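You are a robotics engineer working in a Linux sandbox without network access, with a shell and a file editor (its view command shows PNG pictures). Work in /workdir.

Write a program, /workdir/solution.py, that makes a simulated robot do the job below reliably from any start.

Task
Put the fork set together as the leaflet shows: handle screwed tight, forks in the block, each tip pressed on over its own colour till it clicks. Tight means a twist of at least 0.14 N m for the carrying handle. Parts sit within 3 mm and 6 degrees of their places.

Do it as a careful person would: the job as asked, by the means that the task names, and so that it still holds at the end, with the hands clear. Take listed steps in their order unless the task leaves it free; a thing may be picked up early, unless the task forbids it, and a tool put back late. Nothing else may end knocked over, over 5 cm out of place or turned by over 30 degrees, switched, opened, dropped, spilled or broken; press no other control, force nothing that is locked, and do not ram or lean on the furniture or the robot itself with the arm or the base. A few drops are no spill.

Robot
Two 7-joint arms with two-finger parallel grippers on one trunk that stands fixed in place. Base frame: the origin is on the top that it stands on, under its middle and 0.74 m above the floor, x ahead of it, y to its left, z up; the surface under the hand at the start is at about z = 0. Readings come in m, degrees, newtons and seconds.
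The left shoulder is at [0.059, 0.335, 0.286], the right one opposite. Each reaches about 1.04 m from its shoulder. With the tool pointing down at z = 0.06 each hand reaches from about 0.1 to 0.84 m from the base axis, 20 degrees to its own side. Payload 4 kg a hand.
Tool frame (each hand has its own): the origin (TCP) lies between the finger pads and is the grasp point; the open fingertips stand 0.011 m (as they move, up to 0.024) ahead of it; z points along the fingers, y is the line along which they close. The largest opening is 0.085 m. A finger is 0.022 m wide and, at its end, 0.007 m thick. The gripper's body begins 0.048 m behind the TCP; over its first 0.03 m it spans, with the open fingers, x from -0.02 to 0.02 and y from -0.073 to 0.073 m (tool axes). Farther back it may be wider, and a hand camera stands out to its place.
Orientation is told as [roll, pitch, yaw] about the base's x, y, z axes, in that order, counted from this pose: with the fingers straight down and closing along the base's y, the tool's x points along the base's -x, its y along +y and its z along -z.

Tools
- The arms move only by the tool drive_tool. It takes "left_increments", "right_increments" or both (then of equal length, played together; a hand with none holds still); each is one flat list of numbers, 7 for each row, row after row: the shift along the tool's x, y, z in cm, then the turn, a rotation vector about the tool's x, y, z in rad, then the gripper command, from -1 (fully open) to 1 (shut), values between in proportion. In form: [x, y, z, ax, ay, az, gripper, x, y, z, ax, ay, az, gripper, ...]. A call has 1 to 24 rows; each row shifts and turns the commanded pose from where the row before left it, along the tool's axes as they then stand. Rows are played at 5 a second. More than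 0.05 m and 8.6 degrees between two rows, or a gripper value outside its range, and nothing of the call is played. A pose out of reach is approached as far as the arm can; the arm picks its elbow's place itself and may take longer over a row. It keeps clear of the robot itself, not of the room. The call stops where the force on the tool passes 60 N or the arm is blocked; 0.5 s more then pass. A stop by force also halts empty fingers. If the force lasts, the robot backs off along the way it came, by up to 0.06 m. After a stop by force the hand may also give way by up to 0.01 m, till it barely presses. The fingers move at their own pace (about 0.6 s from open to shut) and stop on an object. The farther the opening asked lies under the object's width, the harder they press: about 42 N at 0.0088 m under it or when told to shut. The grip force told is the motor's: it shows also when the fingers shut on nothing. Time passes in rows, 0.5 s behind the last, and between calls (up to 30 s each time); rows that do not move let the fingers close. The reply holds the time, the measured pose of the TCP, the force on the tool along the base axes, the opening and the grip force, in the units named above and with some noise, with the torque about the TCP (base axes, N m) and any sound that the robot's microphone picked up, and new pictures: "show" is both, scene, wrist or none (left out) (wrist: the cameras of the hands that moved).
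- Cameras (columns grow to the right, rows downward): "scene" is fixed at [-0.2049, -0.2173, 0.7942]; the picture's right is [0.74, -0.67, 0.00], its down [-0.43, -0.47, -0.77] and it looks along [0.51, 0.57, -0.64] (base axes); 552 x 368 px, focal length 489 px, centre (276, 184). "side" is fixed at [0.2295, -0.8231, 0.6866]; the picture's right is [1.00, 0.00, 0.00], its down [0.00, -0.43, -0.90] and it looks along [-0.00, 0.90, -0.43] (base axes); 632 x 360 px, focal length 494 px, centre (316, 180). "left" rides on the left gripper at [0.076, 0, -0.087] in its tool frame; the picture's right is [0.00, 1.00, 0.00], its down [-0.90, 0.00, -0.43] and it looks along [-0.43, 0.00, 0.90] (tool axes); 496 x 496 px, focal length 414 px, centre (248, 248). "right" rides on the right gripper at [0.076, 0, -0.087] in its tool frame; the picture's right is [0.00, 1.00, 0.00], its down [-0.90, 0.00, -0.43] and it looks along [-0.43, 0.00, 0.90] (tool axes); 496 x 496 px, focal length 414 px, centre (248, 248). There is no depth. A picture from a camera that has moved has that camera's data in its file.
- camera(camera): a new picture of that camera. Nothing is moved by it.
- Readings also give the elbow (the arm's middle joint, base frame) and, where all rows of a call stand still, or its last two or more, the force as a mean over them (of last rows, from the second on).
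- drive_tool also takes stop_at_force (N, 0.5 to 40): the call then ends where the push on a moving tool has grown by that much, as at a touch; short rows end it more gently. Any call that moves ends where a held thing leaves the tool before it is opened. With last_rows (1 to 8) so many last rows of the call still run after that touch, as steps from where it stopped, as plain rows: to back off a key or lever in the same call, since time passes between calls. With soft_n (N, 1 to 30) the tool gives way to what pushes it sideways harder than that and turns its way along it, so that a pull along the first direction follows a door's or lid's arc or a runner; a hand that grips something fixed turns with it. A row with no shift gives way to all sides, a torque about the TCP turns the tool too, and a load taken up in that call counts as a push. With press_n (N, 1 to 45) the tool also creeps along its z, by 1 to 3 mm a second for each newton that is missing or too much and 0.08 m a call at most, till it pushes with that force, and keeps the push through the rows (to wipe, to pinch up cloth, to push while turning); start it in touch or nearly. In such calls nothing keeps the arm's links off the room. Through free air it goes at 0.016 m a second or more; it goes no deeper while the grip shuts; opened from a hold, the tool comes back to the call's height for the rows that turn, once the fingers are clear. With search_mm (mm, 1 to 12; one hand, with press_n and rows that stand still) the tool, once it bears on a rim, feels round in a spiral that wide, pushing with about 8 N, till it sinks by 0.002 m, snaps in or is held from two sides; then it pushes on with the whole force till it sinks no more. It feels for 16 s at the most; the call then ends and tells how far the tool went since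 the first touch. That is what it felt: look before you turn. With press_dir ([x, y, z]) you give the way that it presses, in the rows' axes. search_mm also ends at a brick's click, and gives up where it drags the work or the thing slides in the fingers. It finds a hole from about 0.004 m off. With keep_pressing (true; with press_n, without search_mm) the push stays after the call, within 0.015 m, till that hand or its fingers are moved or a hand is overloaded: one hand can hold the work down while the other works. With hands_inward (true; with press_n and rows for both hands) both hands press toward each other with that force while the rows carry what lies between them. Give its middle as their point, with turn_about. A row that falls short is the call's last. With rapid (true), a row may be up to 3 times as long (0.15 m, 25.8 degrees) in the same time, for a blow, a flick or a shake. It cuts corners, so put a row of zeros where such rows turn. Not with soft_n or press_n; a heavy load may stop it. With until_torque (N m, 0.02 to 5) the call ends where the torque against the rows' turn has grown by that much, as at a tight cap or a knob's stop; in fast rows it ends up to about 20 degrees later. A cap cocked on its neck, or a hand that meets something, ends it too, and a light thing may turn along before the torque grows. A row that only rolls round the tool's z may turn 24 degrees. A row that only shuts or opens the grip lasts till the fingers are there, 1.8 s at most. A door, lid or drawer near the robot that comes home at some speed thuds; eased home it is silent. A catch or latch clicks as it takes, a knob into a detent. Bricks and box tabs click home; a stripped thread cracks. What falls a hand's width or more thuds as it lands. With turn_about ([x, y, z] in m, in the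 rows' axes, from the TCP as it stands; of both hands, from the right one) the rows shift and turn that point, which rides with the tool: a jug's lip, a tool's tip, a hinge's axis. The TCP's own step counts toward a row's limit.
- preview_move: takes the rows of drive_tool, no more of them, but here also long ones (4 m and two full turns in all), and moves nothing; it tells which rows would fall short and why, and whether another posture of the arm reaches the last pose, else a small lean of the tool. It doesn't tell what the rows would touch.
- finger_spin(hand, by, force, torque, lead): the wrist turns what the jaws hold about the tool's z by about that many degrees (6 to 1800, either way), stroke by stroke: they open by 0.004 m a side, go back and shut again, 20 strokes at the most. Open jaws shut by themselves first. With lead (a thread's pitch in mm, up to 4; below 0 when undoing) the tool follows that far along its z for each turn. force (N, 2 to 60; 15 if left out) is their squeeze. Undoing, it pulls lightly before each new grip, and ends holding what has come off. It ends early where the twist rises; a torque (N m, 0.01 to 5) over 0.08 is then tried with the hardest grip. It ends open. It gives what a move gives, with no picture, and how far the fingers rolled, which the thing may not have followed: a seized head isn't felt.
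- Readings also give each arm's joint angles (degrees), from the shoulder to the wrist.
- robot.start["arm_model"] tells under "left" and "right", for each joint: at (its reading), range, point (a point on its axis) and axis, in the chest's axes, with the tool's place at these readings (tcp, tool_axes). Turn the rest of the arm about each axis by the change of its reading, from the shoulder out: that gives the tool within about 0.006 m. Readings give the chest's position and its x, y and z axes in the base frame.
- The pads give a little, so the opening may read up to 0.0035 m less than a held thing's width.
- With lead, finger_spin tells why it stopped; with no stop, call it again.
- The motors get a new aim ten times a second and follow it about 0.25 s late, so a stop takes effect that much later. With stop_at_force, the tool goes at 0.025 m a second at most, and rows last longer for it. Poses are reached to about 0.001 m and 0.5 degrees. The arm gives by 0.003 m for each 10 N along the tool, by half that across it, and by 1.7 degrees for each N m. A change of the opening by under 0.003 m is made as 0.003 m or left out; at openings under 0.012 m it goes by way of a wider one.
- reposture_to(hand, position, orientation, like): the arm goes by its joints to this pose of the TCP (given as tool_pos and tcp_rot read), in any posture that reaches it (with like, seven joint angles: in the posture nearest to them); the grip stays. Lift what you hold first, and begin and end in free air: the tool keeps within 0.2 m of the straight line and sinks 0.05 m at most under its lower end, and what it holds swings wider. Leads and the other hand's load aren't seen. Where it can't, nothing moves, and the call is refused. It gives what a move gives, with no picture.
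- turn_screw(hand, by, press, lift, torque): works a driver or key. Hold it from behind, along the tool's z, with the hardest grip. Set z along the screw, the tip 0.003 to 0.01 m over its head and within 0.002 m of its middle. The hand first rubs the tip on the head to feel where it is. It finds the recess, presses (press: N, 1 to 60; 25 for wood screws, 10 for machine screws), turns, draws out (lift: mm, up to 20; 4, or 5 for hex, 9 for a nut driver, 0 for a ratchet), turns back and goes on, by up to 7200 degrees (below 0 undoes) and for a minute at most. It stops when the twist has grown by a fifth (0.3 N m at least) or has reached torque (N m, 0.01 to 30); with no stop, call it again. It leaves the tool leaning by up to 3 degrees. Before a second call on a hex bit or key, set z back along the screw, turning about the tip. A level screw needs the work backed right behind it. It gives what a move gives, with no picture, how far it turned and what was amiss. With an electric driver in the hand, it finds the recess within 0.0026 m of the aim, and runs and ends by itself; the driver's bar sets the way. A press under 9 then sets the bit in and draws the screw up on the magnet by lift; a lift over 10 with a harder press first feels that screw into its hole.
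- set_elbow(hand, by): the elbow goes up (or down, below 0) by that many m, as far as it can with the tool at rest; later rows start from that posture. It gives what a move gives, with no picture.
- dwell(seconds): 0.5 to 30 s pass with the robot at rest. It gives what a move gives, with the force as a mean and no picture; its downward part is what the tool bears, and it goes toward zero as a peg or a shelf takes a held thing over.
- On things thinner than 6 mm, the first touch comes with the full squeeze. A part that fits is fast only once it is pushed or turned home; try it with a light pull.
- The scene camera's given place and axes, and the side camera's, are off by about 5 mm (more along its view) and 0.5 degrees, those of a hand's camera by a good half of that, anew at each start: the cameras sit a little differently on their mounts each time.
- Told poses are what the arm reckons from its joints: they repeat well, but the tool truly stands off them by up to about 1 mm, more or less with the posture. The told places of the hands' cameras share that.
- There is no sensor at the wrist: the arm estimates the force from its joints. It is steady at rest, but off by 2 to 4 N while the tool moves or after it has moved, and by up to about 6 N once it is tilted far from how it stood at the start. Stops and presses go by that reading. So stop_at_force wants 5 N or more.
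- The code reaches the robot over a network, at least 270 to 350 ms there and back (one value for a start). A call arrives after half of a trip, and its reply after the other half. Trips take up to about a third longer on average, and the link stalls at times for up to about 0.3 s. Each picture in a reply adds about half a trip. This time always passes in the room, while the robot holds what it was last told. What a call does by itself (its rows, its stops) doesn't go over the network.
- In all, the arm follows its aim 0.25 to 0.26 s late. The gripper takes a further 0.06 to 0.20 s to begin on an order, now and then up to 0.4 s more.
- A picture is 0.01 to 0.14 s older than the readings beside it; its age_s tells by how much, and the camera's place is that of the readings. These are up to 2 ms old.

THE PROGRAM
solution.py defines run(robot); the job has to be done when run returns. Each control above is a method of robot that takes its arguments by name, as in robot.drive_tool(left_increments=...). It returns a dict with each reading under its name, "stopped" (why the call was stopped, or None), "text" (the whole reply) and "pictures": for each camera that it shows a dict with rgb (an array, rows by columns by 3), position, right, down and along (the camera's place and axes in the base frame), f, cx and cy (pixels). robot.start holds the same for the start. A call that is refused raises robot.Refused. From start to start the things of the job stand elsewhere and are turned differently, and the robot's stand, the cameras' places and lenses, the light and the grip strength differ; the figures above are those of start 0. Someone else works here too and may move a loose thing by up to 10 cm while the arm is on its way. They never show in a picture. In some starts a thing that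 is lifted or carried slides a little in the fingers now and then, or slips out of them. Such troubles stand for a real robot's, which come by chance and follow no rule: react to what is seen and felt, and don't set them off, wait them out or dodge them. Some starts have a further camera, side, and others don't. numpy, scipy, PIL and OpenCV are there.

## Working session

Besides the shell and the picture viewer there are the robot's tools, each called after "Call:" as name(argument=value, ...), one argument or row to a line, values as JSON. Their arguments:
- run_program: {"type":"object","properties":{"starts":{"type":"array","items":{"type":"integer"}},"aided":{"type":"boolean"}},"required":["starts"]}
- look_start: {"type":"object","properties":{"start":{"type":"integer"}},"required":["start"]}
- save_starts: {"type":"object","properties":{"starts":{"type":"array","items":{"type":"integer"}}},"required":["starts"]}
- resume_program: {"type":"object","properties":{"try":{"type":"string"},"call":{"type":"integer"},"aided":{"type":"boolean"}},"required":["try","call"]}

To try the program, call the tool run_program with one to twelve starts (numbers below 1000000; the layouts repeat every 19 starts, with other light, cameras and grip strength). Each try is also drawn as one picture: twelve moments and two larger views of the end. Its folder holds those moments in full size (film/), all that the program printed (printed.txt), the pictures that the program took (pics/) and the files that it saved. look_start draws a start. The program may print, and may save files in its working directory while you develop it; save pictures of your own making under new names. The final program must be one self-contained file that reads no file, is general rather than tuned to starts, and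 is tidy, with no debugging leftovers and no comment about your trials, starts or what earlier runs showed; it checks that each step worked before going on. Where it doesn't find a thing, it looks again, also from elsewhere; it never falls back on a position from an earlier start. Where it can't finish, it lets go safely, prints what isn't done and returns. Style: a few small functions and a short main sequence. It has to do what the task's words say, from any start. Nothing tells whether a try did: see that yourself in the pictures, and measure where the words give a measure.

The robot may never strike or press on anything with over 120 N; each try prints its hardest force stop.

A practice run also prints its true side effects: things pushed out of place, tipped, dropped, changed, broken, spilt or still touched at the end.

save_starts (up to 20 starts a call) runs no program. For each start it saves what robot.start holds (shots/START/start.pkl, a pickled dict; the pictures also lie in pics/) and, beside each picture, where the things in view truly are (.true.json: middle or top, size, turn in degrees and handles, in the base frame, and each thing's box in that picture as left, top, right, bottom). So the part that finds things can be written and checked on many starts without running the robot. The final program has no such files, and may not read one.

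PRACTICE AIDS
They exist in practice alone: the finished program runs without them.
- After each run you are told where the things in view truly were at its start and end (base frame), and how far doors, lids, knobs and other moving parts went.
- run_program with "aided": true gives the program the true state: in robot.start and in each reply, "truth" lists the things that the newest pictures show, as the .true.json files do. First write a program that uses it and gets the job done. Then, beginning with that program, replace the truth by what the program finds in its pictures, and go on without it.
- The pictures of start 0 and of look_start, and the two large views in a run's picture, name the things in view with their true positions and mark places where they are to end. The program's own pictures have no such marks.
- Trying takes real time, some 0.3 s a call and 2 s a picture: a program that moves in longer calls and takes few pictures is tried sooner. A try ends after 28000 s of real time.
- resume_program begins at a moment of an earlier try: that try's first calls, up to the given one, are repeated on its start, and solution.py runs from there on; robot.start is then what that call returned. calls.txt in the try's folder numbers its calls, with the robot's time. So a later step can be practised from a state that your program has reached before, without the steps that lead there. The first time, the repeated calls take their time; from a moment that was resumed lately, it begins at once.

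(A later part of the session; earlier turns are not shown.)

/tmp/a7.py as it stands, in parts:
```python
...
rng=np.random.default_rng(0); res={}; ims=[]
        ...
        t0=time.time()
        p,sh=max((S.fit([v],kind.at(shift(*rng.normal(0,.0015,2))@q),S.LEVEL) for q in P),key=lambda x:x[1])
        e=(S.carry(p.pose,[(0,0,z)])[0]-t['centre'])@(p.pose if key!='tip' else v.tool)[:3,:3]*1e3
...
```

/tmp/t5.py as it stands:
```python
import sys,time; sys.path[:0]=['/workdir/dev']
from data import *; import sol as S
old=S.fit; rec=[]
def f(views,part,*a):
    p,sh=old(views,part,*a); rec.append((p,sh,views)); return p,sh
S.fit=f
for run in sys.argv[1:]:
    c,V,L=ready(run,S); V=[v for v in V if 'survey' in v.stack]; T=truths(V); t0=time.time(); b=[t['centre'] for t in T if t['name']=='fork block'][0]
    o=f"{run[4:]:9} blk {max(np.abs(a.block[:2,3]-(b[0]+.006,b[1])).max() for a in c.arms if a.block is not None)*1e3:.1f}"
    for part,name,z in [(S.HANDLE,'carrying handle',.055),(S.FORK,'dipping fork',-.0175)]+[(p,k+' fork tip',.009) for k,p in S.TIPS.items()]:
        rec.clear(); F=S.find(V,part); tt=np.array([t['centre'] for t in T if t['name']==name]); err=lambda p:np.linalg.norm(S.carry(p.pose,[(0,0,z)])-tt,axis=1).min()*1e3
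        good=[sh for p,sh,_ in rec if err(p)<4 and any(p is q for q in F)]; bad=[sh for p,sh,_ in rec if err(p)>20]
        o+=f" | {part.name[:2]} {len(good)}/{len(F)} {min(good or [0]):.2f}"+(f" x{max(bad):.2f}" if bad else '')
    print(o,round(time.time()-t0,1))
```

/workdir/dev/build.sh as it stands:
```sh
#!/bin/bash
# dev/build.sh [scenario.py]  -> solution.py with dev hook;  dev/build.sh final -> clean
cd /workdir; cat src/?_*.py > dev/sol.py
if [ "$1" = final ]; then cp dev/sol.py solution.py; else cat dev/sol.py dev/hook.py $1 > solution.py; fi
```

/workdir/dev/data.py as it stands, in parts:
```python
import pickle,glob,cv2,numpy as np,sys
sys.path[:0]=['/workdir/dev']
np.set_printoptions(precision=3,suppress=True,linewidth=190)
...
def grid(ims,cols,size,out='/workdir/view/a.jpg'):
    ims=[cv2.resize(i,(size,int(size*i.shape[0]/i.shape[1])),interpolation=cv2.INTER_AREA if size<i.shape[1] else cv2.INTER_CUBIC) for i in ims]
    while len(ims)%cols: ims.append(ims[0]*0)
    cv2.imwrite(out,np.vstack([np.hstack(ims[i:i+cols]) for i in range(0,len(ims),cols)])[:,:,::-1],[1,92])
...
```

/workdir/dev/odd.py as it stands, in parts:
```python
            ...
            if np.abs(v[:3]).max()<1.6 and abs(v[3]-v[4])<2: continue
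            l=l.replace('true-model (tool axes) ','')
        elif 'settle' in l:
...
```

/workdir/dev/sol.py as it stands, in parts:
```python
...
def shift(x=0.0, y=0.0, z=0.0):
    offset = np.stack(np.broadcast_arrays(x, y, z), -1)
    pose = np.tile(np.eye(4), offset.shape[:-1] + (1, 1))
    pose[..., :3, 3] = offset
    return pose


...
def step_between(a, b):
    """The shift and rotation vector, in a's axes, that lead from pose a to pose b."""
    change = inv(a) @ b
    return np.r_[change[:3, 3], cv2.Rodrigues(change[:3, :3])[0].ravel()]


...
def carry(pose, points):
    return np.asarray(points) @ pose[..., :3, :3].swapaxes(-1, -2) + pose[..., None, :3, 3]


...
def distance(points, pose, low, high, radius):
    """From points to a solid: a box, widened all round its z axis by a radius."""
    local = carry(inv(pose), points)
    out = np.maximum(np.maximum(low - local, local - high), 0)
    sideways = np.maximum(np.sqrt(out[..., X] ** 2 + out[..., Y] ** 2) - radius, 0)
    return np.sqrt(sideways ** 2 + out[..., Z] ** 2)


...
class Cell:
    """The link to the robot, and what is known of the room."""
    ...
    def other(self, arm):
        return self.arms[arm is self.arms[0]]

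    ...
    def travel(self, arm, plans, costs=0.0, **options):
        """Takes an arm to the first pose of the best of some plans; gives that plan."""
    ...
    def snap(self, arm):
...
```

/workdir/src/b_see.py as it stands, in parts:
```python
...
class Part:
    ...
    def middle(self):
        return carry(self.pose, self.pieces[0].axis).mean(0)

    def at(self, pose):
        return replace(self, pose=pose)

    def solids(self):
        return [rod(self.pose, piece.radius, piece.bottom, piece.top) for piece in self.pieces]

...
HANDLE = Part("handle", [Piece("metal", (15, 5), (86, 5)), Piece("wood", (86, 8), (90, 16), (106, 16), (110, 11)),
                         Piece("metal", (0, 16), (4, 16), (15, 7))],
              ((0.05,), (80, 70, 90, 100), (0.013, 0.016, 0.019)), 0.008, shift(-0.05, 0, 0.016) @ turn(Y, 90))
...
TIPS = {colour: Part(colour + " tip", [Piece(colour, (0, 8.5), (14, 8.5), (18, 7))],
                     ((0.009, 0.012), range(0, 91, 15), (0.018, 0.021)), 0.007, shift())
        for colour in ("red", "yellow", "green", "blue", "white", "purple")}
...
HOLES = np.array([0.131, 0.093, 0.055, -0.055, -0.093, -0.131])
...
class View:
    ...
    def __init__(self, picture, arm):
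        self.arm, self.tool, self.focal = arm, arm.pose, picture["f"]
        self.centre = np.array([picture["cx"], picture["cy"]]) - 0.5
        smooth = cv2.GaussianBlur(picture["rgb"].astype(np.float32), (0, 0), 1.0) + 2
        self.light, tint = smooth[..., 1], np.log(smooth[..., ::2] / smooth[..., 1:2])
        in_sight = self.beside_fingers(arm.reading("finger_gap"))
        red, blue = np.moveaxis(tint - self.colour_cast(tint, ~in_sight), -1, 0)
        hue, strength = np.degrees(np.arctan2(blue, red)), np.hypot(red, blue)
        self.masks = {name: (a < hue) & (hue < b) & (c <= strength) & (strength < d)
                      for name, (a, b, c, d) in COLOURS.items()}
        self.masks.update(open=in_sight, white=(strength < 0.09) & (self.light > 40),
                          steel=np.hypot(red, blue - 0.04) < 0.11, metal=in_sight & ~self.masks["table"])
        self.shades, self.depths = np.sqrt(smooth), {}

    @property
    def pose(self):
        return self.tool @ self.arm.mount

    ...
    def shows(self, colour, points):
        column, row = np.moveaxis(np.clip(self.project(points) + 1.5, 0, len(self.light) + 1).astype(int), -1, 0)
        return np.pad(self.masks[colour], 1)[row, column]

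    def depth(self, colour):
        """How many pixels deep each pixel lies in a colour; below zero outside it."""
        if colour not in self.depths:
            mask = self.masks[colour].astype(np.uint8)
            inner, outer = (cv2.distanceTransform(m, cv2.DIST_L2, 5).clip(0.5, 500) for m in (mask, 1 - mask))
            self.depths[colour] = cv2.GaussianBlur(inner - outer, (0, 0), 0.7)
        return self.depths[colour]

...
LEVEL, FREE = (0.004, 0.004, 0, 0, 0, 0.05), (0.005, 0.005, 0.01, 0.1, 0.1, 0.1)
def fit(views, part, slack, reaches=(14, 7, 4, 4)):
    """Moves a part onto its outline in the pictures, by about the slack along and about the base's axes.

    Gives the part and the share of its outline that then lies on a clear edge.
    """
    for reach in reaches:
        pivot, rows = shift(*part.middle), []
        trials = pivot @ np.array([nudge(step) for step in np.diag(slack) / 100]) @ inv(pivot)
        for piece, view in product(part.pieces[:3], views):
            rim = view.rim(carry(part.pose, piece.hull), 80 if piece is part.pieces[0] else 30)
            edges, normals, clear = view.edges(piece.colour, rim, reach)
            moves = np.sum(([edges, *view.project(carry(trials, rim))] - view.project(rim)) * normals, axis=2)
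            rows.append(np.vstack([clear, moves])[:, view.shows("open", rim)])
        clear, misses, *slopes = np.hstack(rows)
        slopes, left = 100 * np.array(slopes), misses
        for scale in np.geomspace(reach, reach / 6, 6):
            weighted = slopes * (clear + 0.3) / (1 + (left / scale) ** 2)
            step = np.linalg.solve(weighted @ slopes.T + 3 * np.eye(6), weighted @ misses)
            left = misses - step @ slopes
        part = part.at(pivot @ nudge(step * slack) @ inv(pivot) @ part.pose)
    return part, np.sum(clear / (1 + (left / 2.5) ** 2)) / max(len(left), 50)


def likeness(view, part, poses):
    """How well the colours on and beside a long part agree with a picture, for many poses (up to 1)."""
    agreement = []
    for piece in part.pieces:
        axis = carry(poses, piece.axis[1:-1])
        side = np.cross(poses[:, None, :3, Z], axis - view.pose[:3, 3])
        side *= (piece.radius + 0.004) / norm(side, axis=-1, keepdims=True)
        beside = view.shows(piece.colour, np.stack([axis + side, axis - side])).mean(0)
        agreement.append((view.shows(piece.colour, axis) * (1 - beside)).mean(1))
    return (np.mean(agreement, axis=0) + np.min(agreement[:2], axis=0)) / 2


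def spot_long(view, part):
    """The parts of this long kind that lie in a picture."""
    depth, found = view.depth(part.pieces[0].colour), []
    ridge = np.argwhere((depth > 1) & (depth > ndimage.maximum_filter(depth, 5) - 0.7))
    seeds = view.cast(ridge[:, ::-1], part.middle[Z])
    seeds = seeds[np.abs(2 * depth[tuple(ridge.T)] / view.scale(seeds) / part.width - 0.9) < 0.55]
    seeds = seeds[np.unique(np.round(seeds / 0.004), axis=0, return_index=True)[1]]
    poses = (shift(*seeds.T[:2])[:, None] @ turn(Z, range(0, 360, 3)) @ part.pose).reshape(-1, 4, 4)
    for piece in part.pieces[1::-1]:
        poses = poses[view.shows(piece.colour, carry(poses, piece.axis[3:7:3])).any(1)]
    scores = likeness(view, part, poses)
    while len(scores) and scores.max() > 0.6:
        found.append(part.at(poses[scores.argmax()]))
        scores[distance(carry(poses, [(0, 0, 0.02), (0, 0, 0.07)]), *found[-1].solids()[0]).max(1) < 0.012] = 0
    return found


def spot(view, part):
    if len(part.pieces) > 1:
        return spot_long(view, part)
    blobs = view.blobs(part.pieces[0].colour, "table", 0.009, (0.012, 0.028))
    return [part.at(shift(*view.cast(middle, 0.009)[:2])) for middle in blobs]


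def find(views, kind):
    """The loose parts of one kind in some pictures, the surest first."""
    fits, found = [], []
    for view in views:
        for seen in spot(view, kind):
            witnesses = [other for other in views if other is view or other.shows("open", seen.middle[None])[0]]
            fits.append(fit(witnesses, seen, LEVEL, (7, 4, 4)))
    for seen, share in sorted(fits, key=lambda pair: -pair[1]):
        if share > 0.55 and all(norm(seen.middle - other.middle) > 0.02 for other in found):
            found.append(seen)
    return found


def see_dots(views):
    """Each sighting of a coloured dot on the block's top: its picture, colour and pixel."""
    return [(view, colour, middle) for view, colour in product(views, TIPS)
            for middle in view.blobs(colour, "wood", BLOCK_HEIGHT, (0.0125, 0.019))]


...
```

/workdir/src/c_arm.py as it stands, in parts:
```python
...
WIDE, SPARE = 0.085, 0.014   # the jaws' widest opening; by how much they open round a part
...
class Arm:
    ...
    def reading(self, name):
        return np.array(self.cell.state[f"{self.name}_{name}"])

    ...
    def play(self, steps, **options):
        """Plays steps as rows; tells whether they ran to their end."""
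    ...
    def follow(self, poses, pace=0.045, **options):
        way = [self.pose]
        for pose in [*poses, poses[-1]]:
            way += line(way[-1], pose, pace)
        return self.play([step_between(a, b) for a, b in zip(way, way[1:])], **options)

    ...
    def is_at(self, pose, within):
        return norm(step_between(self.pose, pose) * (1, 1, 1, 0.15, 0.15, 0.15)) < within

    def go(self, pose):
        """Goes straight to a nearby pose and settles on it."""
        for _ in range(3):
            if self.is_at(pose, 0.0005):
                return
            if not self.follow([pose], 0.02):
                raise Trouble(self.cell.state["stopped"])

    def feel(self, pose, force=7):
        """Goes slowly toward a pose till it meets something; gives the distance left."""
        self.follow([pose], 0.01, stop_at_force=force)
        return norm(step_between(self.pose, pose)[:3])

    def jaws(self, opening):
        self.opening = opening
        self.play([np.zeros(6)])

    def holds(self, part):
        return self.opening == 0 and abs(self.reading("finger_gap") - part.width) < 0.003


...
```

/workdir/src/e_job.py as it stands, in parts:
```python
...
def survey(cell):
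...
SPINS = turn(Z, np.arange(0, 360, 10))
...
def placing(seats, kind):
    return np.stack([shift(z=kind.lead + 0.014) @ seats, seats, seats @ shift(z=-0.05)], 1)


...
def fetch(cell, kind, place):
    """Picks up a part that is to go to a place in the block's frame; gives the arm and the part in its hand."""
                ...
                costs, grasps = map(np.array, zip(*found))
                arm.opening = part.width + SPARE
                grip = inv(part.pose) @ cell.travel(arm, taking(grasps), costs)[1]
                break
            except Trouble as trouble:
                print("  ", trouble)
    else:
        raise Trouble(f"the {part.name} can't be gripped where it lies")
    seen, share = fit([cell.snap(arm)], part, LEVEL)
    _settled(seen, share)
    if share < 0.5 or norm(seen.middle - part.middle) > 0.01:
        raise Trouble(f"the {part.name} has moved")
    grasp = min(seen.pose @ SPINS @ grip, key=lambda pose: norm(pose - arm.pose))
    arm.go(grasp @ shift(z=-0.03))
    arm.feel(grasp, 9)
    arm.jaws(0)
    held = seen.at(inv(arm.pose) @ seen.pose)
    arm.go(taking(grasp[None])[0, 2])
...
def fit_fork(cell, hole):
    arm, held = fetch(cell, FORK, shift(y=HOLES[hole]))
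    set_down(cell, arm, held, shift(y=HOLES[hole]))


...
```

```bash
cd /workdir && python - <<'E'
p='src/b_see.py'; s=open(p).read()
s=s.replace('''        self.shades, self.depths = np.sqrt(smooth), {}
''','''        self.shades = np.sqrt(smooth[..., 1:2]) * np.dstack([np.full_like(red, 0.8), red, blue]).astype(np.float32)
        self.depths = {}
''')
s=s.replace('''    """Moves a part onto its outline in the pictures, by about the slack along and about the base's axes.

    Gives the part and the share of its outline that then lies on a clear edge.
    """''','''    """Moves a part onto its outline in the pictures, by about the slack along and about the base's axes."""''')
s=s.replace("    return part, np.sum(clear / (1 + (left / 2.5) ** 2)) / max(len(left), 50)","    return part")
a=s.index('def likeness'); b=s.index('def spot_long')
s=s[:a]+'''def likeness(view, part):
    """How well the colours on and beside a part agree with a picture (up to 1), for one pose or many."""
    shares = []
    for piece in part.pieces:
        axis = carry(part.pose, piece.axis[1:-1])
        side = np.cross(part.pose[..., None, :3, Z], axis - view.pose[:3, 3])
        side *= (piece.radius + 0.004) / norm(side, axis=-1, keepdims=True)
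        alone = view.shows(piece.colour, axis) * (1 - view.shows(piece.colour, np.stack([axis + side, axis - side])).mean(0))
        shares.append(np.where(view.shows("open", axis), alone, 0.3).mean(-1))
    return (np.mean(shares, axis=0) + np.min(shares[:2], axis=0)) / 2


def support(views, part):
    """A part's likeness to the better half of the pictures that face it."""
    scores = sorted(likeness(view, part) for view in views if view.faces(part))
    return np.mean(scores[(len(scores) - 1) // 2:] or [0])


'''+s[b:]
s=s.replace("scores = likeness(view, part, poses)","scores = likeness(view, part.at(poses))")
s=s.replace('''    def depth(self''','''    def faces(self, part):
        return self.shows("open", part.middle[None])[0]

    def depth(self''')
a=s.index('def find(views'); b=s.index('def see_dots')
s=s[:a]+'''def find(views, kind):
    """The loose parts of one kind in some pictures, the surest first."""
    parts = [fit([other for other in views if other is view or other.faces(part)], part, LEVEL, (7, 4, 4))
             for view in views for part in spot(view, kind)]
    found = []
    for part in sorted(parts, key=lambda part: -support(views, part)):
        if support(views, part) > 0.55 and all(distance([part.middle], *other.solids()[0]) > 0.005 for other in found):
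            found.append(part)
    return found


'''+s[b:]
open(p,'w').write(s)
s=open('/tmp/t5.py').read().replace("p,sh=old(views,part,*a); rec.append((p,sh,views)); return p,sh","p=old(views,part,*a); rec.append((p,S.support(views,p),views)); return p"); open('/tmp/t5.py','w').write(s)
s=open('/tmp/a7.py').read().replace("(S.fit([v],kind.at(shift(*rng.normal(0,.0015,2))@q),S.LEVEL) for q in P)","((p,S.likeness(v,p)) for q in P for p in [S.fit([v],kind.at(shift(*rng.normal(0,.0015,2))@q),S.LEVEL)])"); open('/tmp/a7.py','w').write(s)
E
dev/build.sh; cp /tmp/t5.py dev/t_find.py; cp /tmp/a7.py dev/t_hover.py; (cd runs; ls -d 010* 012*) | OMP_NUM_THREADS=1 xargs -P2 -n9 python /tmp/t5.py; python /tmp/a7.py
```

```text
start0    blk 0.4 | ha 1/1 0.81 | fo 6/6 0.64 x0.56 | re 1/1 1.00 | ye 1/1 1.00 | gr 1/1 1.00 | bl 1/1 1.00 | wh 1/1 1.00 x0.25 | pu 1/1 1.00 1.2
start1    blk 0.4 | ha 1/1 1.00 | fo 6/6 0.80 x0.54 | re 1/1 1.00 | ye 1/1 1.00 | gr 1/1 1.00 | bl 1/1 1.00 | wh 1/1 1.00 | pu 1/1 1.00 1.6
start11   blk 0.4 | ha 1/1 0.95 x0.16 | fo 6/6 0.66 x0.61 | re 1/1 1.00 | ye 1/1 1.00 | gr 1/1 0.95 | bl 1/1 1.00 | wh 1/1 1.00 | pu 1/1 1.00 1.5
start3    blk 0.2 | ha 1/1 1.00 x0.34 | fo 6/6 0.94 x0.65 | re 1/1 1.00 | ye 1/1 1.00 | gr 1/1 1.00 | bl 1/1 1.00 | wh 1/1 1.00 | pu 1/1 1.00 3.1
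start4    blk 1.2 | ha 1/1 0.97 x0.16 | fo 6/6 0.96 x0.65 | re 1/1 1.00 | ye 1/1 1.00 | gr 1/1 1.00 | bl 1/1 1.00 | wh 1/1 1.00 x0.36 | pu 1/1 1.00 5.0
start5    blk 0.3 | ha 1/1 0.90 x0.38 | fo 6/6 0.78 x0.70 | re 1/1 1.00 | ye 1/1 1.00 | gr 1/1 1.00 | bl 1/1 1.00 | wh 1/1 1.00 | pu 1/1 1.00 2.9
start6    blk 1.0 | ha 1/1 1.00 x0.53 | fo 6/6 0.85 x0.60 | re 1/1 1.00 | ye 1/1 1.00 | gr 1/1 1.00 | bl 1/1 1.00 | wh 1/1 1.00 | pu 1/1 1.00 3.2
start8    blk 0.5 | ha 1/1 0.88 x0.46 | fo 3/3 0.58 x0.64 | re 1/1 1.00 | ye 1/1 1.00 | gr 1/1 1.00 | bl 1/1 1.00 | wh 1/1 1.00 | pu 1/1 1.00 1.1
start100  blk 0.3 | ha 1/1 0.93 x0.35 | fo 6/6 0.78 x0.66 | re 1/1 1.00 | ye 1/1 1.00 | gr 1/1 1.00 | bl 1/1 1.00 | wh 1/1 1.00 | pu 1/1 1.00 2.8
start101  blk 0.2 | ha 1/2 0.99 x0.61 | fo 6/6 0.63 x0.65 | re 1/1 1.00 | ye 1/1 1.00 | gr 1/1 1.00 | bl 1/1 1.00 | wh 1/1 1.00 | pu 1/1 1.00 3.2
start102  blk 0.7 | ha 1/1 1.00 | fo 6/6 0.92 x0.66 | re 1/1 1.00 | ye 1/1 1.00 | gr 1/1 1.00 | bl 1/1 1.00 | wh 0/0 0.00 | pu 1/1 1.00 2.9
start103  blk 1.1 | ha 1/1 0.87 x0.20 | fo 6/6 0.68 x0.64 | re 1/1 1.00 | ye 1/1 1.00 | gr 1/1 1.00 | bl 1/1 1.00 | wh 1/1 1.00 x0.52 | pu 1/1 1.00 4.5
start104  blk 0.7 | ha 1/1 1.00 x0.44 | fo 6/6 0.68 x0.66 | re 1/1 1.00 | ye 1/1 1.00 | gr 1/1 1.00 | bl 1/1 1.00 | wh 1/1 0.67 | pu 1/1 1.00 2.9
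start105  blk 0.9 | ha 1/1 0.93 x0.40 | fo 6/6 0.95 x0.66 | re 1/1 1.00 | ye 1/1 1.00 | gr 1/1 1.00 | bl 1/1 1.00 | wh 1/1 1.00 | pu 1/1 1.00 3.0
start106  blk 0.4 | ha 1/1 0.88 x0.13 | fo 5/5 0.68 x0.57 | re 1/1 1.00 | ye 1/1 1.00 | gr 1/1 1.00 | bl 1/1 1.00 | wh 1/1 1.00 x0.40 | pu 1/1 1.00 2.7
start107  blk 1.2 | ha 1/1 1.00 x0.42 | fo 6/6 0.95 x0.66 | re 1/1 1.00 | ye 1/1 1.00 | gr 1/1 1.00 | bl 1/1 1.00 | wh 1/1 1.00 | pu 1/1 1.00 2.9
start108  blk 1.1 | ha 1/1 0.86 x0.43 | fo 6/6 0.95 x0.65 | re 1/1 1.00 | ye 1/1 1.00 | gr 1/1 1.00 | bl 1/1 1.00 | wh 1/1 1.00 | pu 1/1 1.00 2.8
start109  blk 0.3 | ha 1/1 0.95 x0.12 | fo 6/6 0.73 x0.63 | re 1/1 1.00 | ye 1/1 1.00 | gr 1/1 1.00 | bl 1/1 1.00 | wh 1/1 1.00 | pu 1/1 1.00 3.0
runs/012_start101 165 fork [-0.  -0.1 -1.8] 0.36
runs/012_start102 133 fork [-0.  -0.5 -0.8] 0.36
runs/012_start102 159 fork [-0.  -0.9 -1.8] 0.36
runs/012_start102 185 fork [ 0.  -0.7  0.2] 0.38
runs/012_start103 153 fork [-0.   0.1 -0.6] 0.3
runs/012_start104 121 fork [-0.   1.  -1.9] 0.33
runs/012_start104 175 fork [-0.   0.4 -0.4] 0.52
runs/012_start104 201 fork [0.  2.5 0.6] 0.87
runs/012_start105 113 fork [-0.  -0.1 -2.3] 0.34
runs/012_start105 139 fork [-0.   0.7 -1.4] 0.3
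runs/012_start105 165 fork [-0.   0.3 -1.6] 0.3
runs/012_start105 191 fork [-0.   0.7 -1.5] 0.35
runs/012_start105 217 fork [-0.   0.  -1.8] 0.5
runs/012_start105 243 fork [-0.  -0.  -3.1] 0.63
runs/012_start106 206 fork [-0.  -0.1 -1.7] 0.32
runs/012_start108 162 fork [-0.  -0.6 -1.2] 0.32
runs/012_start108 189 fork [-0.  -0.6 -0.3] 0.36
runs/012_start108 215 fork [ 0.  -0.2  0.5] 0.59
handle 10 mean [-0.    0.05 -0.68  0.97  0.01] sd [0.   0.76 0.51 0.05 0.  ] minshare 0.85
fork 55 mean [-0.    0.11 -0.42  0.72  0.01] sd [0.   0.61 0.86 0.23 0.  ] minshare 0.3
red tip 10 mean [ 0.11  0.1  -0.01  1.    0.  ] sd [0.55 0.45 0.12 0.   0.  ] minshare 1.0
yellow tip 10 mean [-0.29  0.19  0.11  1.    0.  ] sd [0.49 0.29 0.22 0.   0.  ] minshare 1.0
green tip 9 mean [-0.21  0.11 -0.03  1.    0.  ] sd [0.42 0.42 0.08 0.   0.  ] minshare 1.0
blue tip 7 mean [-0.07  0.31 -0.08  1.    0.  ] sd [0.58 0.5  0.12 0.   0.  ] minshare 1.0
white tip 8 mean [-0.03  0.34 -0.07  1.    0.  ] sd [0.71 0.15 0.19 0.   0.  ] minshare 1.0
purple tip 6 mean [ 0.05 -0.19 -0.    1.    0.  ] sd [0.31 0.58 0.07 0.   0.  ] minshare 1.0
```

```bash
cd /workdir && python - <<'E'
p='src/e_job.py'; s=open(p).read()
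s=s.replace('''    seen, share = fit([cell.snap(arm)], part, LEVEL)
''','''    view = cell.snap(arm)
    seen = fit([view], part, LEVEL)
    share = likeness(view, replace(seen, pieces=seen.pieces[:1]))
''')
open(p,'w').write(s)
p='src/c_arm.py'; s=open(p).read()
s=s.replace("self.is_at(pose, 0.0005)","self.is_at(pose, 0.0012)")
open(p,'w').write(s)
E
cat > dev/e6.py <<'E'
def _probe(cell, arm, held, place, offs):
    above, seat, away = cell.travel(arm, placing(arm.block @ place @ SPINS @ inv(held.pose), held), held=held)
    forward = np.cross(seat[:3, Y], (0, 0, 1))
    for a, b, mm in offs:
        off = shift(*(a * forward + b * seat[:3, Y]) / 1000)
        arm.go(off @ above); arm.feel(shift(z=-0.006) @ off @ seat)
        rel = lambda: ((arm.pose[:3, 3] - seat[:3, 3]) @ np.array([forward, seat[:3, Y], (0, 0, 1)]).T * 1e3).round(1)
        r0, t0 = rel(), cell.state['t']
        try:
            arm.play([np.zeros(6)] * 3, press_n=10, search_mm=mm, press_dir=(-arm.pose[Z, :3]).tolist())
        except cell.robot.Refused as e: pass
        print('off', a, b, mm, r0, '->', rel(), np.degrees(step_between(seat, arm.pose)[3:]).round(1), 'dt', round(cell.state['t'] - t0, 1), arm.reading('wrist_force'), {k: v for k, v in cell.state.items() if not k.startswith(('left', 'right', 'chest', 'text', 'pict', 'truth', 't', 'stopped'))})
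        arm.go(shift(z=.02) @ arm.pose); cell.snap(arm)
        if not arm.holds(held): return
    arm.go(above); arm.feel(shift(z=-0.006) @ seat); arm.jaws(held.width + SPARE); arm.follow([away], 0.02); cell.fitted.append(held.at(cell.block @ place))
def _scenario(robot):
    cell = Cell(robot); survey(cell)
    fit_fork(cell, 1)
    place = shift(0, HOLES[1], 0.086)
    _probe(cell, *fetch(cell, TIPS['yellow'], place), place, [(0, 0, 6), (4, 0, 6), (0, -4, 6), (-6, 1, 8), (8, 0, 10)])
    _probe(cell, *fetch(cell, HANDLE, shift(z=.004)), shift(z=.004), [(0, 0, 6), (2.5, 0, 6), (0, -3, 6), (-4, 1, 6), (6, 0, 8)])
E
dev/build.sh dev/e6.py
```

```text
(no output)
```

Call:
run_program(
  starts=[107,100],
  aided=true,
)

```text
start 107: the program ran to its end; ended at 96 s after 46 calls; force stops 0; side effects: none; picture: runs/013_start107/film.png
truly, at the start (base frame, m): dipping fork middle [0.261, 0.372, 0.03], turned -71.0 degrees; dipping fork middle [0.274, 0.334, 0.03], turned -71.0 degrees; dipping fork middle [0.287, 0.295, 0.03], turned -71.0 degrees; dipping fork middle [0.301, 0.256, 0.03], turned -71.0 degrees; dipping fork middle [0.314, 0.217, 0.03], turned -71.0 degrees; dipping fork middle [0.327, 0.179, 0.03], turned -71.0 degrees; carrying handle middle [0.269, -0.077, 0.016], turned -121.0 degrees; red fork tip middle [0.549, -0.244, 0.009], turned -17.0 degrees; yellow fork tip middle [0.529, -0.117, 0.009], turned -167.0 degrees; green fork tip middle [0.254, 0.057, 0.009], turned -167.0 degrees; blue fork tip middle [0.158, -0.159, 0.009], turned -149.0 degrees; white fork tip middle [0.199, 0.027, 0.009], turned 15.0 degrees; purple fork tip middle [0.219, -0.191, 0.009], turned -53.0 degrees; fork block middle [0.4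, -0.065, 0.081], turned -90.0 degrees; notched rest middle [0.312, 0.282, 0.016], turned -71.0 degrees; leaflet middle [0.624, 0.15, 0.133], turned -92.0 degrees
truly, at the end (base frame, m): dipping fork middle [0.261, 0.372, 0.03], turned -71.0 degrees; dipping fork middle [0.274, 0.334, 0.03], turned -71.0 degrees; dipping fork middle [0.287, 0.295, 0.03], turned -71.0 degrees; dipping fork middle [0.301, 0.256, 0.03], turned -71.0 degrees; dipping fork middle [0.314, 0.217, 0.03], turned -71.0 degrees; dipping fork middle [0.327, 0.179, 0.03], turned -71.0 degrees; carrying handle middle [0.269, -0.077, 0.016], turned -121.0 degrees; red fork tip middle [0.549, -0.244, 0.009], turned -17.0 degrees; yellow fork tip middle [0.529, -0.117, 0.009], turned -167.0 degrees; green fork tip middle [0.254, 0.057, 0.009], turned -167.0 degrees; blue fork tip middle [0.158, -0.159, 0.009], turned -149.0 degrees; white fork tip middle [0.199, 0.027, 0.009], turned 15.0 degrees; purple fork tip middle [0.219, -0.191, 0.009], turned -53.0 degrees; notched rest middle [0.312, 0.282, 0.016], turned -71.0 degrees; leaflet middle [0.624, 0.15, 0.133], turned -92.0 degrees; fork block middle [0.4, -0.065, 0.081], turned -90.0 degrees

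start 100: the program ran to its end; ended at 106 s after 52 calls; force stops 0; side effects: none; picture: runs/013_start100/film.png
truly, at the start (base frame, m): dipping fork middle [0.396, 0.397, 0.03], turned -93.0 degrees; dipping fork middle [0.394, 0.356, 0.03], turned -93.0 degrees; dipping fork middle [0.393, 0.315, 0.03], turned -93.0 degrees; dipping fork middle [0.391, 0.274, 0.03], turned -93.0 degrees; dipping fork middle [0.389, 0.233, 0.03], turned -93.0 degrees; dipping fork middle [0.387, 0.192, 0.03], turned -93.0 degrees; carrying handle middle [0.203, -0.096, 0.016], turned -175.0 degrees; red fork tip middle [0.292, -0.017, 0.009], turned 105.0 degrees; yellow fork tip middle [0.172, 0.032, 0.009], turned -81.0 degrees; green fork tip middle [0.254, -0.171, 0.009], turned 20.0 degrees; blue fork tip middle [0.248, 0.049, 0.009], turned -19.0 degrees; white fork tip middle [0.39, -0.319, 0.009], turned -40.0 degrees; purple fork tip middle [0.319, -0.177, 0.009], turned -90.0 degrees; notched rest middle [0.411, 0.294, 0.016], turned -93.0 degrees; leaflet middle [0.627, 0.204, 0.133], turned -89.0 degrees; fork block middle [0.4, -0.065, 0.081], turned -90.0 degrees
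truly, at the end (base frame, m): dipping fork middle [0.396, 0.397, 0.03], turned -93.0 degrees; dipping fork middle [0.394, 0.356, 0.03], turned -93.0 degrees; dipping fork middle [0.393, 0.315, 0.03], turned -93.0 degrees; dipping fork middle [0.391, 0.274, 0.03], turned -93.0 degrees; dipping fork middle [0.389, 0.233, 0.03], turned -93.0 degrees; dipping fork middle [0.387, 0.192, 0.03], turned -93.0 degrees; carrying handle middle [0.203, -0.096, 0.016], turned -175.0 degrees; red fork tip middle [0.292, -0.017, 0.009], turned 105.0 degrees; yellow fork tip middle [0.172, 0.032, 0.009], turned -81.0 degrees; green fork tip middle [0.254, -0.171, 0.009], turned 20.0 degrees; blue fork tip middle [0.248, 0.049, 0.009], turned -19.0 degrees; white fork tip middle [0.39, -0.319, 0.009], turned -40.0 degrees; purple fork tip middle [0.319, -0.177, 0.009], turned -90.0 degrees; notched rest middle [0.411, 0.294, 0.016], turned -93.0 degrees; leaflet middle [0.627, 0.204, 0.133], turned -89.0 degrees; fork block middle [0.4, -0.065, 0.081], turned -90.0 degrees
```

```bash
cd /workdir && cat runs/013*/dbg.txt | grep -v DEVIATES | sed 's/true-model (tool axes) //; s/  */ /g' | cut -c1-330
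```

```text
[52 t=106] settle fork [0.3855 0.1921 0.03 ] 0.43 ('err', array([-1.5, 0.1, 0. ]), -93.0, 90)
Traceback (most recent call last):
 File "solution.py", line 1106, in run
 globals().get('_scenario', _run)(_Proxy(robot))
 ~~~~~~~~~~~~~~~~~~~~~~~~~~~~~~~~^^^^^^^^^^^^^^^
 File "solution.py", line 1129, in _scenario
 fit_fork(cell, 1)
 ~~~~~~~~^^^^^^^^^
 File "solution.py", line 993, in fit_fork
 arm, held = fetch(cell, FORK, shift(y=HOLES[hole]))
 ~~~~~^^^^^^^^^^^^^^^^^^^^^^^^^^^^^^^^^^
 File "solution.py", line 1065, in _new
 def _new(*a, **k): return g(old, *a, **k)
 ~^^^^^^^^^^^^^^
 File "solution.py", line 1090, in _fetch
 arm, held = old(cell, *a, **k); _HELD[arm.name] = held
 ~~~^^^^^^^^^^^^^^^
 File "solution.py", line 924, in fetch
 raise Trouble(f"the {part.name} has moved")
<run_path>.Trouble: the fork has moved

cpu 7 calls 53 pics 13
[46 t=96] settle fork [0.3289 0.1797 0.03 ] 0.0 ('err', array([1.9, 0.7, 0. ]), -71.0, 90)
Traceback (most recent call last):
 File "solution.py", line 1106, in run
 globals().get('_scenario', _run)(_Proxy(robot))
 ~~~~~~~~~~~~~~~~~~~~~~~~~~~~~~~~^^^^^^^^^^^^^^^
 File "solution.py", line 1129, in _scenario
 fit_fork(cell, 1)
 ~~~~~~~~^^^^^^^^^
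 File "solution.py", line 993, in fit_fork
 arm, held = fetch(cell, FORK, shift(y=HOLES[hole]))
 ~~~~~^^^^^^^^^^^^^^^^^^^^^^^^^^^^^^^^^^
 File "solution.py", line 1065, in _new
 def _new(*a, **k): return g(old, *a, **k)
 ~^^^^^^^^^^^^^^
 File "solution.py", line 1090, in _fetch
 arm, held = old(cell, *a, **k); _HELD[arm.name] = held
 ~~~^^^^^^^^^^^^^^^
 File "solution.py", line 924, in fetch
 raise Trouble(f"the {part.name} has moved")
<run_path>.Trouble: the fork has moved

cpu 7 calls 47 pics 13
```

```bash
cd /workdir && cat > /tmp/a2.py <<'E'
import sys; sys.path[:0]=['/workdir/dev']
from data import *
import sol as S
ims=[];ms=[]
for a in sys.argv[1:]:
    s,n=a.split(':'); c,V,L=views(s,S); v=[v for v in V if v.n==int(n)][0]
    im=np.clip((v.rgb/255.)**0.7*300,0,255).astype(np.uint8); cv2.putText(im,a,(5,25),0,0.7,(255,255,0),2); ims.append(im)
    m=np.zeros_like(im)
    for k,col in (('table',(0,120,0)),('wood',(200,150,50)),('walnut',(200,0,0)),('steel',(200,200,200))): m[v.masks[k]]=col
    ms.append(m)
grid(ims+ms,len(ims),400)
E
cp /tmp/a2.py dev/masks.py; python dev/masks.py 013_start107:46 013_start100:52 012_start105:139 012_start104:121
```

```text
(no output)
```

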